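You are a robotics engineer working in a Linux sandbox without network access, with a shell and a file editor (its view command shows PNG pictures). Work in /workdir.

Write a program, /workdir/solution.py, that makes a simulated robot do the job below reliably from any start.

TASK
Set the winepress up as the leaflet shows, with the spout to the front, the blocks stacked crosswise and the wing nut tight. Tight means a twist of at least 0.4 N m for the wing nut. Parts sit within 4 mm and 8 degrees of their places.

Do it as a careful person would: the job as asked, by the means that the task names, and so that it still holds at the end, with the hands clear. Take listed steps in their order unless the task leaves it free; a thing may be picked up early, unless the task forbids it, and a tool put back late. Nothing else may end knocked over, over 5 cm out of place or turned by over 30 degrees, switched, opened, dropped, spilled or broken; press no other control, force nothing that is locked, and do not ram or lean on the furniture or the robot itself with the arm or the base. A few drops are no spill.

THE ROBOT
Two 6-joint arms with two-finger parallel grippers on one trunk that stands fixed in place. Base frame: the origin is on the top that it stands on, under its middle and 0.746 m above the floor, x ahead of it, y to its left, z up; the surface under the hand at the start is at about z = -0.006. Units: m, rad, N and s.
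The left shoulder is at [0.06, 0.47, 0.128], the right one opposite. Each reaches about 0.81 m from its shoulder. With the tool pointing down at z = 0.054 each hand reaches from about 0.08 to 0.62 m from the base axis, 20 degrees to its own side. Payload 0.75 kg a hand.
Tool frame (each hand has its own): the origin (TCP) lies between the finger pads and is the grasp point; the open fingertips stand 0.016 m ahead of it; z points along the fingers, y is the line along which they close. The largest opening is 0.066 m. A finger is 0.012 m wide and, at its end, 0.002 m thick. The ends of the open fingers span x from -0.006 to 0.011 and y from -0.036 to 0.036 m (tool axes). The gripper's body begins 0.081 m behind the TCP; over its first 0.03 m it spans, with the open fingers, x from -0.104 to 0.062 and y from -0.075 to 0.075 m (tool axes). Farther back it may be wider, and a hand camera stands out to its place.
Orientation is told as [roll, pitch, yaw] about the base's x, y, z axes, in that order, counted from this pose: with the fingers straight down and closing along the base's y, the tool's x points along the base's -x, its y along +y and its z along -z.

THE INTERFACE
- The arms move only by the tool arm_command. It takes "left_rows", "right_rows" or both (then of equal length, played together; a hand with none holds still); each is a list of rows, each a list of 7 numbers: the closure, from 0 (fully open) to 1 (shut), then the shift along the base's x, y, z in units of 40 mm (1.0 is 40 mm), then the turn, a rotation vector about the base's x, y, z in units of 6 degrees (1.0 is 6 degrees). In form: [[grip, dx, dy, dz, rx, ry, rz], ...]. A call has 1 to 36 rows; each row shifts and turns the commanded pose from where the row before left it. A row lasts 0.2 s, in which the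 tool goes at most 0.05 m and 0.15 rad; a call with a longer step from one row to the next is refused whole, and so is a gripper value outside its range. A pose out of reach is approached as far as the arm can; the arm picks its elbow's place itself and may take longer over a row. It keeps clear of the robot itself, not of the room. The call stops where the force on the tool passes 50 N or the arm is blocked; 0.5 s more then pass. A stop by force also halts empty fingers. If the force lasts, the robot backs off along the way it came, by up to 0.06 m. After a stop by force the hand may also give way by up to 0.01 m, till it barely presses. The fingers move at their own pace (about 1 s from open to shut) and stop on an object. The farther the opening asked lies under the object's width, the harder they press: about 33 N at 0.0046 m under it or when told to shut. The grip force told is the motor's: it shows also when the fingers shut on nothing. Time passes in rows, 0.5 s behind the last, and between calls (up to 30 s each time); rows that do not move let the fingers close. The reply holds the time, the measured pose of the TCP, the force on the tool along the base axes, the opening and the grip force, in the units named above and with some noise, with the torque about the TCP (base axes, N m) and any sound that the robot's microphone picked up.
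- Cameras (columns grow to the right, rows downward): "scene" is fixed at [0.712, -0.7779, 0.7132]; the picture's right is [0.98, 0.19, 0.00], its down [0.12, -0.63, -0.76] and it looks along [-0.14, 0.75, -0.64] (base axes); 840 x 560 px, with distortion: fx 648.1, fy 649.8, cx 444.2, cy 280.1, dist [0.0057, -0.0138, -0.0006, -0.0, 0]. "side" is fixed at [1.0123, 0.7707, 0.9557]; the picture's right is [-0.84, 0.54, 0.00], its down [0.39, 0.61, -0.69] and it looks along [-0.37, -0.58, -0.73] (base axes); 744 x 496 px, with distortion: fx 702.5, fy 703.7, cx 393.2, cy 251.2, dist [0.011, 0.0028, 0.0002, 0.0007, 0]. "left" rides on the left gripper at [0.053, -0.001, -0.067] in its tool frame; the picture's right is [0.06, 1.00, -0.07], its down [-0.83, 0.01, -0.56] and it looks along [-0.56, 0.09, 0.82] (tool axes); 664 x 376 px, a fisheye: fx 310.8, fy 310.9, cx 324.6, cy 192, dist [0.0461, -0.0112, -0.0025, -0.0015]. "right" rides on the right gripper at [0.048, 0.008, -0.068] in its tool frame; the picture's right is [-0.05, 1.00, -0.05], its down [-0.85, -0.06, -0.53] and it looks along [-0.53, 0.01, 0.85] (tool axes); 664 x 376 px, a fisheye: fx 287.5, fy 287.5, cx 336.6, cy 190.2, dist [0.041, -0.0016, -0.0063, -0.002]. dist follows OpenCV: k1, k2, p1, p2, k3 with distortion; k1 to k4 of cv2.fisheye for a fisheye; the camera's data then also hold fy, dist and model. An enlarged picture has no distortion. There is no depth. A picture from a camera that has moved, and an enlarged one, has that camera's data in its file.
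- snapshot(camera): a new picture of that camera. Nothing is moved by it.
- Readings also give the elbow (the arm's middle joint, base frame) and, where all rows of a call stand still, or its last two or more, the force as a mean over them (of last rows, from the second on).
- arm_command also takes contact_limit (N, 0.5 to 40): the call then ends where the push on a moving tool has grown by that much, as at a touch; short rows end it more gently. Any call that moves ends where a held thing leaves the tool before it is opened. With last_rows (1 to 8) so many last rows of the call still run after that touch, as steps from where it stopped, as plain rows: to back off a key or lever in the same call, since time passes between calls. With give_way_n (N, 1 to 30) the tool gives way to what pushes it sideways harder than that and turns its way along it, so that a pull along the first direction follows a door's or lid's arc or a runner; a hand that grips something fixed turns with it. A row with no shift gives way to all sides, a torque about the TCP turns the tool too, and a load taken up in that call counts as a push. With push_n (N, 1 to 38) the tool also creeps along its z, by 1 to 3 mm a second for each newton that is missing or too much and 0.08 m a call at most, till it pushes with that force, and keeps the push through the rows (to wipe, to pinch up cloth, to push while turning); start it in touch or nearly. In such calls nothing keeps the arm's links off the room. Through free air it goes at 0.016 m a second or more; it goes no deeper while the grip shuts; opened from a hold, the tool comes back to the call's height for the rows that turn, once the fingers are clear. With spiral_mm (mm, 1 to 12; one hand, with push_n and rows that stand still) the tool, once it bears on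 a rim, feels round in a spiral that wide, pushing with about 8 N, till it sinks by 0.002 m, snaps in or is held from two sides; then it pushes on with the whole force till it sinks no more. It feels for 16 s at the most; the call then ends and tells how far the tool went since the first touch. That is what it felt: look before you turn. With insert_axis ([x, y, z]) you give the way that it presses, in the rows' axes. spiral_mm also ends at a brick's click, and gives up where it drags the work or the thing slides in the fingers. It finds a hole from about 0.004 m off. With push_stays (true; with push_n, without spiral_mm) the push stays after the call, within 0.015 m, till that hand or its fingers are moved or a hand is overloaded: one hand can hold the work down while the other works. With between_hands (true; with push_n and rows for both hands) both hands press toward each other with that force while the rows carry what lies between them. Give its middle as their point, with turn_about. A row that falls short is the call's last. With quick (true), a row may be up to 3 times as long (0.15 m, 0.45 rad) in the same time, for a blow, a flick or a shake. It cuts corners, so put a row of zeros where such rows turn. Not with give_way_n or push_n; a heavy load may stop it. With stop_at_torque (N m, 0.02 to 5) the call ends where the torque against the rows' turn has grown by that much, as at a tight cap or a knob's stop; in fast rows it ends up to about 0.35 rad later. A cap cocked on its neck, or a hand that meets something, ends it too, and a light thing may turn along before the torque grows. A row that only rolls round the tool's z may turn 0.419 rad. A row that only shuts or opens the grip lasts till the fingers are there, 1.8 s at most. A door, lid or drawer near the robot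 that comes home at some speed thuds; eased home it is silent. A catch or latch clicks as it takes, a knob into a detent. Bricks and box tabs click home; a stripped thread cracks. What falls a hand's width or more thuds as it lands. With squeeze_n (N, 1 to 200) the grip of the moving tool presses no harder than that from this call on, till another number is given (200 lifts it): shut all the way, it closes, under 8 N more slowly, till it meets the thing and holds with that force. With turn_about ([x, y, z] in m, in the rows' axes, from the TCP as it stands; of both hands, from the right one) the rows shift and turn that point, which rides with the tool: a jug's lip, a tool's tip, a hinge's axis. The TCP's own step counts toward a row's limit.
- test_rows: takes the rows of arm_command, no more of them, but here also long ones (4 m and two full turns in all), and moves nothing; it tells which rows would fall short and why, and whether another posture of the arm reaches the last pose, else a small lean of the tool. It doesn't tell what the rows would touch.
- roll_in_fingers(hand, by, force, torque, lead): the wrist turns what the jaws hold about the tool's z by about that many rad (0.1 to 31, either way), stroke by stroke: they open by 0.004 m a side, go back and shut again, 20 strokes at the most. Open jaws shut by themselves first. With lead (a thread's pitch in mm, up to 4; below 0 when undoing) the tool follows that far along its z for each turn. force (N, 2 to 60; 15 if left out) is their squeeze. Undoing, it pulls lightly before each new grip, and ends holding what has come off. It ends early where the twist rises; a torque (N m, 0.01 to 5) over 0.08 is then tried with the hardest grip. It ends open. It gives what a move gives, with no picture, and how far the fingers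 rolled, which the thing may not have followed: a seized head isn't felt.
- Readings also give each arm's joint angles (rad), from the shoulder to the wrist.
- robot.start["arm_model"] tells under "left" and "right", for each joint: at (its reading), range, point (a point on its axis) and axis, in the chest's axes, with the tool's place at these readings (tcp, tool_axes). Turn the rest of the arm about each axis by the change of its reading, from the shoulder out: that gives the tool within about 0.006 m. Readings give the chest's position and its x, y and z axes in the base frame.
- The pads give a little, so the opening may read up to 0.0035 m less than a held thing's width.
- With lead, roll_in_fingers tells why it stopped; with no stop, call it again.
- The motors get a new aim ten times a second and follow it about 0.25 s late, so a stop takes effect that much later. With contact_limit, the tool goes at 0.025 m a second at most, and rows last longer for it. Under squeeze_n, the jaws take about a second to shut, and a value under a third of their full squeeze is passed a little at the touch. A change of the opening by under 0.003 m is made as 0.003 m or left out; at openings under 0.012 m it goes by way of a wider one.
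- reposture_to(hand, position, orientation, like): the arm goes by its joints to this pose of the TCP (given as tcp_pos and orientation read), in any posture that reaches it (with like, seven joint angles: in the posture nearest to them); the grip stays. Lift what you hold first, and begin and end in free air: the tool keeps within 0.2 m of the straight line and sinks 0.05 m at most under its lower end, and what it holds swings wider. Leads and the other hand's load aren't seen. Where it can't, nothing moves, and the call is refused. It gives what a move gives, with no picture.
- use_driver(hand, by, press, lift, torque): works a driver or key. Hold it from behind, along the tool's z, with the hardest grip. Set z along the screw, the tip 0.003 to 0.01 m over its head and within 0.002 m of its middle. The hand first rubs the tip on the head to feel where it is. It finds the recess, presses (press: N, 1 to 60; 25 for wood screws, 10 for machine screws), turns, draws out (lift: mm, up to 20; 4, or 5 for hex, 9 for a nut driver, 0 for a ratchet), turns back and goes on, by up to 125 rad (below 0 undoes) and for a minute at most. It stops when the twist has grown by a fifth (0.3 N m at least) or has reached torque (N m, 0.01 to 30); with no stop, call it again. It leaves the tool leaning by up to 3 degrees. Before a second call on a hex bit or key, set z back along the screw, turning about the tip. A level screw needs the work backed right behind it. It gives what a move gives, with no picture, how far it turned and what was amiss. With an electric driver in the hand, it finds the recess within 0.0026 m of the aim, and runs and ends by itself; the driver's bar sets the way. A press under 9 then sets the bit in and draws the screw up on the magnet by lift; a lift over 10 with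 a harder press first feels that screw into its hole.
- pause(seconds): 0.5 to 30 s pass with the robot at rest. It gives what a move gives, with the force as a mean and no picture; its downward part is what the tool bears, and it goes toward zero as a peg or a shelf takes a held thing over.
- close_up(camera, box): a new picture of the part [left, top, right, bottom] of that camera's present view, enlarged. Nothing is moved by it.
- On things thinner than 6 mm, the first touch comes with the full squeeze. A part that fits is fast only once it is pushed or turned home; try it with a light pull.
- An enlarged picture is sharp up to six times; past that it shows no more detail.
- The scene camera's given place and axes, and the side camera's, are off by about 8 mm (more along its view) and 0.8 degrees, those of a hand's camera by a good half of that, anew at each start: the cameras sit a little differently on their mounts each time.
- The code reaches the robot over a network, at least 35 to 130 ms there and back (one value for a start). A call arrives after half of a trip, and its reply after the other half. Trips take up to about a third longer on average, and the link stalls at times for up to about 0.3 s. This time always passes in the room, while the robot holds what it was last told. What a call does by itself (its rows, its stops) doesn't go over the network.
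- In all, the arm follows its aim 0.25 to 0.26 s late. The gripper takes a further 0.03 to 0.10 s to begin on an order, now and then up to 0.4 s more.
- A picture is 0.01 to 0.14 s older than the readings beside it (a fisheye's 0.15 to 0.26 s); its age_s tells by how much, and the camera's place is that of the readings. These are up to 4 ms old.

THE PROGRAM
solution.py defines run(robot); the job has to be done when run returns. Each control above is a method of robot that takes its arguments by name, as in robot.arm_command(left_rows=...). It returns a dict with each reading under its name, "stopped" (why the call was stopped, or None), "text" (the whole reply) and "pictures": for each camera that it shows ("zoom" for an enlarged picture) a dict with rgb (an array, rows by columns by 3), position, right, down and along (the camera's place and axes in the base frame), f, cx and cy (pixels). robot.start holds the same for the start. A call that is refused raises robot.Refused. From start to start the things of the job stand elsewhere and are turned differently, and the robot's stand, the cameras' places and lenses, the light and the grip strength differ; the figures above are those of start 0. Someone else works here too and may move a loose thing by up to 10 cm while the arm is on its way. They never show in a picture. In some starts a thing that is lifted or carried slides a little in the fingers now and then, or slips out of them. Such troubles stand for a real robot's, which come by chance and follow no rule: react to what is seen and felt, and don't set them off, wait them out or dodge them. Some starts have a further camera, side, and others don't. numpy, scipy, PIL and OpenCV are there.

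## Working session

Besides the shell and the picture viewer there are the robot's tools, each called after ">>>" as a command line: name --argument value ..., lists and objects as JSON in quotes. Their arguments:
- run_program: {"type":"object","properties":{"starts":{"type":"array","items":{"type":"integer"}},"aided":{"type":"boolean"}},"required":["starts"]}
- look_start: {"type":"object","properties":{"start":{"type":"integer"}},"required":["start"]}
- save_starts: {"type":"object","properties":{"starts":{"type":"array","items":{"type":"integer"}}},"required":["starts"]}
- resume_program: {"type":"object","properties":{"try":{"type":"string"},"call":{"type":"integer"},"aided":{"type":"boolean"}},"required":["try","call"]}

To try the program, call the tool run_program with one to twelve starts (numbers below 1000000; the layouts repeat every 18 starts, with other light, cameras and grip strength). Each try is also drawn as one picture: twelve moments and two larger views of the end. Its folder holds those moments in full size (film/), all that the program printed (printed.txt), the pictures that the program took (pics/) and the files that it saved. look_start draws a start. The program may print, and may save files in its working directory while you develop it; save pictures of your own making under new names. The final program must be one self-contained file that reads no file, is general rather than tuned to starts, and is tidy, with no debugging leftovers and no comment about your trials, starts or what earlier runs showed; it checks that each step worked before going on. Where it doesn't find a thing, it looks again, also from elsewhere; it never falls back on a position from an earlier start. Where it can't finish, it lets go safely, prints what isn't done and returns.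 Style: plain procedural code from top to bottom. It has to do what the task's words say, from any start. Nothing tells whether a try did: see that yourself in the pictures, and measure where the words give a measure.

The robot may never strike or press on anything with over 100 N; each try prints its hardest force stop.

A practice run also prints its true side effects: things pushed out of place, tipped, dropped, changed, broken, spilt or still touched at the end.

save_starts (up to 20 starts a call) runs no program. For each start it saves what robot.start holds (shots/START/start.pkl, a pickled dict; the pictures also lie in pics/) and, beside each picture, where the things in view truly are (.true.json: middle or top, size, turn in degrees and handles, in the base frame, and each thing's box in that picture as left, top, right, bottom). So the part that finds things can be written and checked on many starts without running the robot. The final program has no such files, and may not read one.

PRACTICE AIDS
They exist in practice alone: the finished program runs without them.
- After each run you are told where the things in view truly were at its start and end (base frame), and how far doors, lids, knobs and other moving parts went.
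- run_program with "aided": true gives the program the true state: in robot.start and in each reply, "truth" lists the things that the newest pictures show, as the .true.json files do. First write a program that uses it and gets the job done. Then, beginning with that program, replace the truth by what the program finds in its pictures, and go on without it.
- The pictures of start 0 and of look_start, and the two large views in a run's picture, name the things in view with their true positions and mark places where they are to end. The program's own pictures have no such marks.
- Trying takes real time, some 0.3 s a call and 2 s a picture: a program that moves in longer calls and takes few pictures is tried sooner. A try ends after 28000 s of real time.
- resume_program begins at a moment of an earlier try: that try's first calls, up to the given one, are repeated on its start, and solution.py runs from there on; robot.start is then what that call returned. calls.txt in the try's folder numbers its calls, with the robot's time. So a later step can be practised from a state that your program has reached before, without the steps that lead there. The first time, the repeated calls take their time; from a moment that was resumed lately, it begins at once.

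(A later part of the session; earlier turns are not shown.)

View /workdir/tmp/a.png

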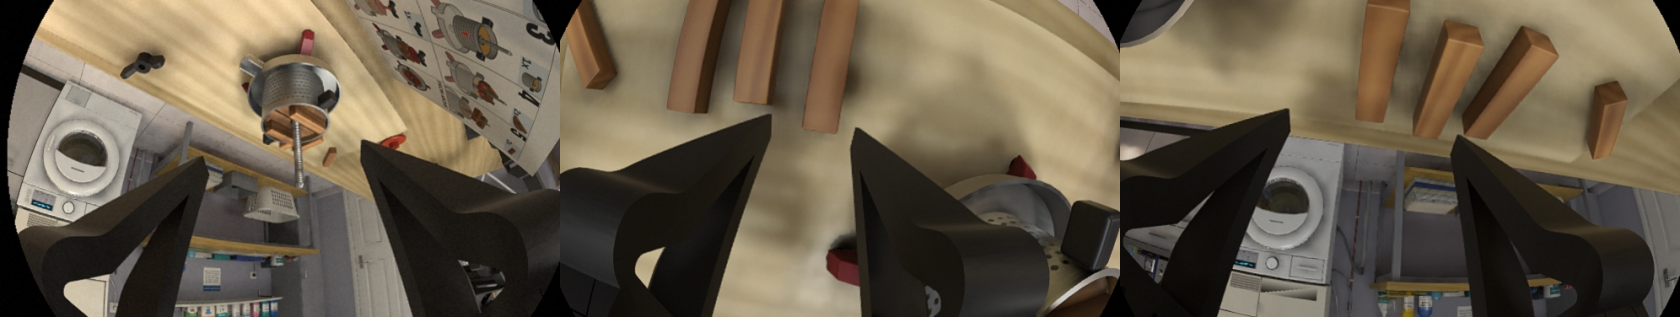

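```bash
cd /workdir && ls && wc -l src/*.py
```

```text
build.py
dev
lg
mont.py
pics
runs
shots
solution.py
src
start0
tmp
  150 src/a_geometry.py
  310 src/b_shapes.py
  261 src/c_vision.py
  239 src/e_motion.py
  188 src/f_plan.py
  174 src/g_search.py
  366 src/g_skills.py
  190 src/h_nut.py
  154 src/z_run.py
 2032 total
```

```bash
cd /workdir && cat src/a_geometry.py src/b_shapes.py
```

```text
"""Sets the winepress up: pan, basket, half moons, crossed blocks, plate and a tight wing nut.

One Kalman filter holds the places of the things and cameras and the errors of the arms. It is fed by
fitting edge models of the things to the pictures. Poses are 4 x 4 matrices; units are m and rad.
"""
import cv2
import numpy as np
from scipy.spatial import cKDTree
from scipy.spatial.transform import Rotation

X, Y, Z = np.eye(3)
DEG = np.pi / 180
HANDS = ("left", "right")


# ---------------------------------------------------------------- poses

def turn(vector):
    return Rotation.from_rotvec(vector).as_matrix()


def frame(place=(0, 0, 0), axes=np.eye(3)):
    place, axes = np.asarray(place, float), np.asarray(axes)
    pose = np.zeros(np.broadcast_shapes(place.shape[:-1], axes.shape[:-2]) + (4, 4))
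    pose[..., :3, :3], pose[..., :3, 3], pose[..., 3, 3] = axes, place, 1
    return pose


def about(axis, angle):
    """The turn about a unit axis as a pose, for one angle or for many."""
    (x, y, z), angle = axis, np.asarray(angle)[..., None, None]
    cross = np.array([[0, -z, y, 0], [z, 0, -x, 0], [-y, x, 0, 0], [0, 0, 0, 0]])
    return np.eye(4) + np.sin(angle) * cross + (1 - np.cos(angle)) * (cross @ cross)


def inverse(pose):
    return np.linalg.inv(pose)


def apply(pose, points):
    return points @ np.swapaxes(pose[..., :3, :3], -1, -2) + (pose[:3, 3] if pose.ndim == 2 else pose[..., None, :3, 3])


def nudged(pose, step):
    """The pose shifted, and turned about its own origin, by six numbers in its parent's axes."""
    return frame(pose[..., :3, 3] + step[..., :3], turn(step[..., 3:]) @ pose[..., :3, :3])


def difference(pose, origin):
    return np.r_[pose[:3, 3] - origin[:3, 3], Rotation.from_matrix(pose[:3, :3] @ origin[:3, :3].T).as_rotvec()]


def raised(pose, height):
    return frame(Z * height) @ pose


def norm(vector):
    return np.linalg.norm(vector, axis=-1)


def unit(vector):
    return vector / np.maximum(norm(vector), 1e-12)[..., None]


def heading(pose):
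    return np.arctan2(pose[1, 0], pose[0, 0])


def wrapped(angle, period=2 * np.pi):
    return (angle + period / 2) % period - period / 2


# ---------------------------------------------------------------- shapes, given in mm

def edge(start, end, face_a, face_b, spacing=2.0):
    """Samples of a straight edge: point, direction and the normals of the two faces that meet in it."""
    count = max(1, round(norm(end - start) / spacing))
    points = start + (np.arange(count)[:, None] + 0.5) / count * (end - start)
    return np.stack(np.broadcast_arrays(points, unit(end - start), face_a, face_b), 1)


def loft(low, high):
    """Edge samples and triangles of the solid between two polygons in space."""
    low, high = np.array(low, float), np.array(high, float)
    if np.cross(low, np.roll(low, -1, 0)).sum(0) @ (high - low).sum(0) < 0:
        low, high = high, low
    low_next, high_next = np.roll(low, -1, 0), np.roll(high, -1, 0)
    sides = unit(np.cross(high_next - low, high - low_next))
    bottom, top = unit(np.cross(low_next, low).sum(0)), unit(np.cross(high, high_next).sum(0))
    edges, faces = [], []
    for i, (a, b, c, d) in enumerate(zip(low, low_next, high_next, high)):
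        edges += [edge(a, b, sides[i], bottom), edge(d, c, sides[i], top), edge(a, d, sides[i - 1], sides[i])]
        faces += [[a, b, c], [a, c, d], [high.mean(0), d, c], [low.mean(0), b, a]]
    return np.concatenate(edges), np.array(faces)


def prism(outline, low, high):
    return loft([(*p, low) for p in outline], [(*p, high) for p in outline])


def box(x0, x1, y0, y1, z0, z1):
    return prism([(x0, y0), (x1, y0), (x1, y1), (x0, y1)], z0, z1)


def fin(outline, width, degrees):
    """An upright slab with a (radius, height) outline that points the given way."""
    return loft(*[apply(about(Z, degrees * DEG), np.array([(r, y, z) for r, z in outline])) for y in (-width / 2, width / 2)])


def swept(point, angles):
    return np.c_[point[0] * np.cos(angles), point[0] * np.sin(angles), np.full(len(angles), point[1])]


def lathe(outline, gap=0.0):
    """A (radius, height) outline swept about z, but for a gap around -y."""
    outline = np.array(outline, float)
    following = np.roll(outline, -1, 0)
    along = unit(following - outline)
    outward = along[:, ::-1] * [1, -1]
    facets = np.linspace(gap, 2 * np.pi - gap, 49) - np.pi / 2
    middles = (facets[1:] + facets[:-1]) / 2
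    edges, faces = [], []
    for i, (a, b) in enumerate(zip(outline, following)):
        ring_a, ring_b = swept(a, facets[::2]), swept(b, facets[::2])
        if a[0] > 0:
            angles = np.linspace(facets[0], facets[-1], max(16, round(np.pi * a[0])), endpoint=False)
            edges.append(np.stack([swept(a, angles), swept((1, 0), angles + np.pi / 2),
                                   swept(outward[i - 1], angles), swept(outward[i], angles)], 1))
            faces.append(np.stack([ring_a[:-1], ring_a[1:], ring_b[1:]], 1))
        if b[0] > 0:
            faces.append(np.stack([ring_a[:-1], ring_b[1:], ring_b[:-1]], 1))
        if a[0] > 0 and abs(outward[i, 0]) > 0.3:
            for point in np.linspace(a, b, 2 * max(1, round(norm(b - a) / 2)) + 1)[1::2]:
                edges.append(np.stack([swept(point, middles), swept(along[i], middles),
                                       swept(outward[i], facets[:-1]), swept(outward[i], facets[1:])], 1))
    return np.concatenate(edges), np.concatenate(faces)


def shape(*pieces, size=(0, 0, 0), grain=0.002):
    """Edges to fit, faces that hide and skin points to keep clear of. size tells which factors scale its axes."""
    edges = np.concatenate([piece[0] for piece in pieces])
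    faces = np.concatenate([piece[1] for piece in pieces]) / 1000
    areas = norm(np.cross(faces[:, 1] - faces[:, 0], faces[:, 2] - faces[:, 0])) / 2
    random = np.random.default_rng(0)
    chosen = random.choice(faces, int(areas.sum() / grain ** 2), p=areas / areas.sum())
    skin = np.einsum("ni,nij->nj", random.dirichlet((1, 1, 1), len(chosen)), chosen)
    return {"points": edges[:, 0] / 1000, "along": edges[:, 1], "face_a": edges[:, 2], "face_b": edges[:, 3],
            "sharp": (edges[:, 2] * edges[:, 3]).sum(1) < 0.8, "faces": faces, "skin": skin, "size": list(size)}


def half_moon():
    rim, notch = np.arccos(1.2 / 47.9), np.arccos(1.2 / 7.9)
    outline = np.r_[swept((47.9, 0), np.linspace(-rim, rim, 25)), swept((7.9, 0), np.linspace(notch, -notch, 7))]
    return shape(prism(outline[:, :2], 0.5, 9.9), box(18.3, 31.9, -32.5, 32.5, 9.9, 29.7))


def finger(side):
    """A shut finger in the tool's axes. Only the edges of its tapered end are fitted."""
    sections = []
    for x0, x1, outer, z in ((-1.5, 8.3, 1.67, 16.15), (-17.7, 17, 21.4, -28), (-21, 21, 25, -36),
                             (-24, 31, 26.5, -41), (-26, 34, 26.5, -50), (-20, 26, 26.5, -58), (-18, 24, 26.5, -72)):
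        inner = 0.102 * (16.15 - z)
        sections.append([(x0, side * inner, z), (x1, side * inner, z), (x1, side * outer, z), (x0, side * outer, z)])
    pieces = [loft(low, high) for low, high in zip(sections, sections[1:])]
    return shape(*[(edges[edges[:, 0, 2] > -26], faces) for edges, faces in pieces], size=(3, 3, 3))


LEGS = np.array([90, 210, 330])
LEG = [(50, 15.6), (83.5, 1.3), (96.4, 1.3), (96.4, 3.3), (89.2, 15.8), (56, 31.3)]
WING = [(14, 4.7), (42.3, 12.8), (44.4, 16.8), (44.4, 30.1), (40.5, 33.5), (29.9, 33.5), (14, 20.6)]
SHAPES = {
    "stand": shape(lathe([(0, 25), (59.3, 25), (59.3, 33.3), (5.8, 33.3), (5.8, 210), (3.5, 214.2), (0, 214.2)]),
                   *[fin(LEG, 17, degrees) for degrees in LEGS]),
    "pan": shape(lathe([(72.4, 4), (72.4, 1.8), (75.1, 1.8), (77.8, 23.9), (75.2, 23.9)], gap=0.122),
                 lathe([(6.8, 1.8), (73.4, 1.8), (73.4, 4), (11.9, 4), (11.9, 24), (9.7, 28.2), (6.8, 28.2)]),
                 box(-11.6, -9.1, -103.5, -76, 1.8, 16), box(9.1, 11.6, -103.5, -76, 1.8, 16), box(-9.1, 9.1, -103.5, -74, 1.8, 4)),
    "basket": shape(lathe([(13.2, 0), (51.6, 0), (53.2, 74.9), (49.7, 74.9), (49.7, 57), (13.2, 57)]),
                    box(52, 74.7, -6.1, 6.1, 54.8, 73.2), box(-74.7, -52, -6.1, 6.1, 54.8, 73.2)),
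    "moon": half_moon(),
    "block": shape(box(-43.6, 43.6, -9.7, 9.7, 0.4, 19.5)),
    "plate": shape(lathe([(6.7, 0), (39.8, 0), (39.8, 4.5), (37.9, 6.9), (14, 6.9), (14, 22.8), (6.7, 22.8)])),
    "nut": shape(lathe([(5.9, 0.5), (14.7, 0.5), (14.7, 22.2), (5.9, 22.2)]), fin(WING, 9.3, 0), fin(WING, 9.3, 180)),
    "board": shape(box(-405, 405, -154, 154, -11.5, 0), size=(1, 2, 3), grain=0.01),
    "leaflet": shape(fin([(-96.5, 3.5), (-95.3, 2.8), (54.3, 263.3), (53.1, 264)], 420.5, 90), size=(3, 3, 3), grain=0.005),
    "finger-": finger(-1),
    "finger+": finger(1),
}
MOONS = ("moon 1", "moon 2")
BLOCKS = ("block 1", "block 2", "block 3", "block 4")
LOOSE_FITS = MOONS + BLOCKS
PARTS = ("pan", "basket", *LOOSE_FITS, "plate", "nut")
THINGS = ("board", "leaflet", "stand", *PARTS)
MASS = {"pan": 0.14, "basket": 0.6, "moon": 0.04, "block": 0.02, "plate": 0.2, "nut": 0.1, "stand": 0.0}
SPINDLE_TOP = 0.2145
BOARD_SIZE = np.array([0.81, 0.308])


def kind(name):
    return name.split()[0]


# ---------------------------------------------------------------- the arms

SHOULDER = {"left": np.array([0.06, 0.47, 0.128]), "right": np.array([0.06, -0.47, 0.128])}
UPPER_ARM, FOREARM, HAND_LENGTH = np.array([0.05955, 0, 0.3]), 0.3, 0.19974
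FINGERS_DOWN = about(Y, np.pi)
JOINT_SIGNS = {"left": np.array([-1, 1, 1, -1, 1, -1]), "right": np.ones(6)}


def links(hand, joints):
    """Poses of the upper arm, the forearm and the tool."""
    q = np.moveaxis(joints, -1, 0)
    upper = frame(SHOULDER[hand]) @ about(Z, q[0]) @ about(Y, q[1])
    fore = upper @ frame(UPPER_ARM) @ about(Y, q[2] - np.pi / 2)
    wrist = fore @ frame(X * FOREARM) @ about(X, q[3]) @ about(Y, q[4]) @ about(X, q[5])
    return upper, fore, wrist @ frame(X * HAND_LENGTH) @ about(Y, np.pi / 2)


def posture(hand, pose):
    """Joint angles for a tool pose, elbow up; not a number where the pose is out of reach."""
    wrist = pose[..., :3, 3] - HAND_LENGTH * pose[..., :3, 2] - SHOULDER[hand]
    reach, upper = norm(wrist), norm(UPPER_ARM)
    reach = np.where((reach > 0.1) & (reach < upper + FOREARM), reach, np.nan)
    rise = np.arcsin(wrist[..., 2] / reach)
    waist = np.arctan2(wrist[..., 1], wrist[..., 0])
    lean = np.arccos((upper ** 2 + reach ** 2 - FOREARM ** 2) / (2 * upper * reach))
    slope = np.arccos((FOREARM ** 2 + reach ** 2 - upper ** 2) / (2 * FOREARM * reach)) - rise
    shoulder = np.arctan2(UPPER_ARM[2], UPPER_ARM[0]) - rise - lean
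    rest = about(Y, -slope) @ about(Z, -waist) @ pose @ about(Y, -np.pi / 2)
    return np.stack([waist, shoulder, np.pi / 2 + slope - shoulder, np.arctan2(rest[..., 1, 0], -rest[..., 2, 0]),
                     np.arccos(np.clip(rest[..., 0, 0], -1, 1)), np.arctan2(rest[..., 0, 1], rest[..., 0, 2])], -1)


def jacobian(hand, joints):
    tool = links(hand, joints)[2]
    return np.stack([difference(moved, tool) for moved in links(hand, joints + 1e-6 * np.eye(6))[2]], 1) / 1e-6


def pointing(azimuth, tilt):
    """The tool's turn with the fingers tilted from straight down toward an azimuth and closing level."""
    return about(Z, azimuth) @ about(Y, -np.asarray(tilt)) @ FINGERS_DOWN


def bearing(hand, place):
    return np.arctan2(place[1] - SHOULDER[hand][1], place[0] - SHOULDER[hand][0])


# ---------------------------------------------------------------- what is believed

ENTRIES = (*THINGS, "scene", "side", "size", *[f"{what} {hand}" for hand in HANDS for what in ("camera", "joints", "base", "sway")])
SWAY = np.array([0.002] * 3 + [0.009] * 3)
SLID = np.array([1, 1, 0, 0, 0, 15])
state = {}


class Trouble(Exception):
    """A step that did not work out."""


def entry(name):
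    return slice(6 * ENTRIES.index(name), 6 * ENTRIES.index(name) + 6)


def reading(hand, what):
    return np.array(state["reply"][f"{hand}_{what}"])


def read_pose(hand):
    return frame(reading(hand, "tcp_pos"), Rotation.from_euler("xyz", reading(hand, "orientation")).as_matrix()) @ FINGERS_DOWN


def read_joints(hand):
    """The joint readings, refined by the pose reading, which has more digits. They are kept with the reply."""
    if hand not in state["reply"]:
        coarse, fine = np.delete(reading(hand, "joint angles"), 2) * JOINT_SIGNS[hand], posture(hand, read_pose(hand))
        state["reply"][hand] = fine if np.abs(fine - coarse).max() < 0.02 else coarse
    return state["reply"][hand]


def camera_pose(picture):
    axes = np.array([picture["right"], picture["down"], picture["along"]]).T
    return frame(picture["position"], Rotation.from_matrix(axes).as_matrix())


def begin(robot):
    count = 6 * len(ENTRIES)
    state.update(robot=robot, reply=robot.start, lenses=robot.start["pictures"], doubt=np.zeros((count, count)),
                 belief={}, holder={}, aim={}, seats={}, matches={}, placed=[], tried=[], closure=dict.fromkeys(HANDS, 0.0), mass=dict(MASS))
    assume("size", np.array([0.97, 1, 1, 1, 1, 1]), [0.03, 0.03, 0.03, 0, 0, 0])
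    for camera, picture in state["lenses"].items():
        if camera in HANDS:
            mount = inverse(read_pose(camera)) @ camera_pose(picture)
            assume(f"camera {camera}", mount, [0.003, 0.003, 0.006] + [0.006] * 3, mount[:3, :3])
            assume(f"joints {camera}", np.zeros(6), [0.015, 0.015, 0.02, 0.04, 0.04, 0.04])
            assume(f"base {camera}", np.zeros(6), [0.006] * 3 + [0.003] * 3)
            assume(f"sway {camera}", np.zeros(6), SWAY)
        else:
            assume(camera, camera_pose(picture), [0.006, 0.006, 0.011] + [0.01] * 3, camera_pose(picture)[:3, :3])


def assume(name, value, spread, axes=np.eye(3)):
    """Starts an entry anew, unrelated to all others."""
    root = np.kron(np.eye(2), axes) * spread
    state["belief"][name] = value
    state["doubt"][entry(name)] = state["doubt"][:, entry(name)] = 0
    state["doubt"][entry(name), entry(name)] = root @ root.T


def saved():
    """What it takes to come back to the present belief."""
    return {"belief": dict(state["belief"]), "doubt": state["doubt"].copy(), "reply": state["reply"]}


def scale():
    return state["belief"]["size"][0]


def factors(name):
    return state["belief"]["size"][SHAPES[kind(name)]["size"]]


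def known(names=THINGS):
    return [name for name in names if name in state["belief"]]


def stack():
    """The stand and the parts that have been set on it."""
    return ["stand", *state["seats"]]


def held(hand):
    return next((name for name, holder in state["holder"].items() if holder == hand), None)


def tool(hand, joints=None):
    """Where the tool truly is, now or at the given joint readings."""
    belief = state["belief"]
    joints = read_joints(hand) if joints is None else joints
    return nudged(links(hand, joints + belief[f"joints {hand}"])[2], belief[f"base {hand}"] + belief[f"sway {hand}"])


def joints_for(hand, pose):
    """The joint readings at which the tool truly has this pose."""
    belief = state["belief"]
    return posture(hand, nudged(pose, -belief[f"base {hand}"] - belief[f"sway {hand}"])) - belief[f"joints {hand}"]


def carrier(name):
    last_word = name.split()[-1]
    return last_word if last_word in HANDS else state["holder"].get(name)


def place(name):
    """The pose of a thing, a finger or a camera in the base frame."""
    hand = carrier(name)
    if name.startswith("finger"):
        return tool(hand) @ frame(Y * reading(hand, "finger_gap") / (2 if "+" in name else -2))
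    return tool(hand) @ state["belief"][name] if hand else state["belief"][name]


def twist(pivot, axes=np.eye(3)):
    """Maps a shift and a turn about a pivot to the same motion told about the base's origin."""
    return np.block([[axes, np.cross(np.eye(3), pivot) @ axes], [np.zeros((3, 3)), axes]])


def influence(name):
    """How each of the filter's numbers moves a thing, a finger or a camera."""
    hand, result = carrier(name), np.zeros((6, len(state["doubt"])))
    parent = tool(hand) if hand else np.eye(4)
    if hand:
        result[:, entry(f"base {hand}")] = result[:, entry(f"sway {hand}")] = twist(parent[:3, 3])
        result[:, entry(f"joints {hand}")] = twist(parent[:3, 3]) @ jacobian(hand, read_joints(hand))
    if name in ENTRIES:
        result[:, entry(name)] = twist(place(name)[:3, 3], parent[:3, :3])
    return result


def corrected(belief, change):
    return {name: nudged(value, change[entry(name)]) if value.ndim == 2 else value + change[entry(name)]
            for name, value in belief.items()}


def loosen(names, spread, pivot=None):
    """Allows that these things have moved together by about so much."""
    motion = twist(place(names[0])[:3, 3] if pivot is None else pivot) * spread
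    root = np.zeros((len(state["doubt"]), 6))
    for name in names:
        root[entry(name)] = np.linalg.solve(influence(name)[:, entry(name)], motion)
    state["doubt"] = state["doubt"] + root @ root.T


def hand_over(name, hand):
    """From now on the thing moves with this hand, or with none."""
    pose, before = place(name), influence(name)
    state["holder"][name] = hand
    state["belief"][name] = inverse(tool(hand)) @ pose if hand else pose
    after, change = influence(name), np.eye(len(state["doubt"]))
    change[entry(name)] += np.linalg.solve(after[:, entry(name)], before - after)
    state["doubt"] = change @ state["doubt"] @ change.T


def rest_on(name, support, height, centred=1.0):
    """Tells the filter that a thing lies level so high above another's origin, and how near to its axis."""
    pose = place(name)
    rows = (inverse(twist(pose[:3, 3])) @ (influence(name) - influence(support)))[:5]
    rows[2, entry("size").start] = -height
    noise = np.diag([centred, centred, 0.0005, 0.004, 0.004]) ** 2
    gain = state["doubt"] @ rows.T @ np.linalg.inv(rows @ state["doubt"] @ rows.T + noise)
    miss = difference(place(support) @ frame(Z * height * scale()), pose)[:5]
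    miss[2] += miss[:2] @ place(support)[:2, 2]
    state["belief"] = corrected(state["belief"], gain @ miss)
    state["doubt"] = state["doubt"] - gain @ rows @ state["doubt"]


def note(reply):
    """Takes new readings. The part of an arm's error that goes with its posture fades as it moves."""
    before = {hand: read_joints(hand) for hand in HANDS}
    state["reply"] = reply
    for hand in HANDS:
        kept, sway = np.exp(-norm(read_joints(hand) - before[hand]) / 1.5), entry(f"sway {hand}")
        state["belief"][f"sway {hand}"] = state["belief"][f"sway {hand}"] * kept
        state["doubt"][sway] *= kept
        state["doubt"][:, sway] *= kept
        state["doubt"][sway, sway] += np.diag(SWAY ** 2) * (1 - kept ** 2)


# ---------------------------------------------------------------- the room that the arms take up

def beads(*strings):
    """Rows of x, y, z and radius for strings of balls, each given in mm as (start, end, radius, count)."""
    return np.concatenate([np.linspace((*a, radius), (*b, radius), count) for a, b, radius, count in strings]) / 1000


UPPER_BEADS = beads(((0, 0, 0), (0, 0, 40), 62, 2), ((0, 0, 90), (0, 0, 240), 32, 7), ((5, 0, 285), (60, 0, 300), 55, 3))
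FORE_BEADS = beads(((40, 0, 0), (60, 0, 0), 50, 2), ((100, 0, 0), (300, 0, 0), 33, 9))
HAND_BEADS = beads(((0, 0, -180), (0, 0, -150), 33, 2), ((-10, 0, -125), (-10, 0, -105), 28, 2), ((3, -62, -85), (3, 62, -85), 22, 9),
                   ((-52, 0, -121), (-60, 0, -121), 14, 2), ((-76, -10, -120), (-76, 10, -120), 16, 2),
                   ((-95, -10, -108), (-95, 10, -108), 16, 2))
FINGER_BEADS = beads(((-10, 14, -32), (10, 14, -32), 10, 3), ((-15, 16, -48), (22, 16, -48), 12, 4), ((-7, 16, -64), (14, 16, -64), 12, 2))


def body(hand, joints, opening):
    """Centres and radii of balls that fill an arm, all but its fingertips, for one posture or for many."""
    upper, fore, _ = links(hand, joints + state["belief"][f"joints {hand}"])
    one_finger = FINGER_BEADS + [0, opening / 2, 0, 0]
    camera = [*apply(state["belief"][f"camera {hand}"], Z * -0.011), 0.0105]
    at_tool = np.vstack([HAND_BEADS, one_finger, one_finger * [1, -1, 1, 1], camera])
    groups = ((upper, UPPER_BEADS), (fore, FORE_BEADS), (tool(hand, joints), at_tool))
    return (np.concatenate([apply(pose, balls[:, :3]) for pose, balls in groups], -2),
            np.concatenate([balls[:, 3] for _, balls in groups]))


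def fingers(hand):
    return [f"finger- {hand}", f"finger+ {hand}"]


def other(hand):
    return "left" if hand == "right" else "right"
```

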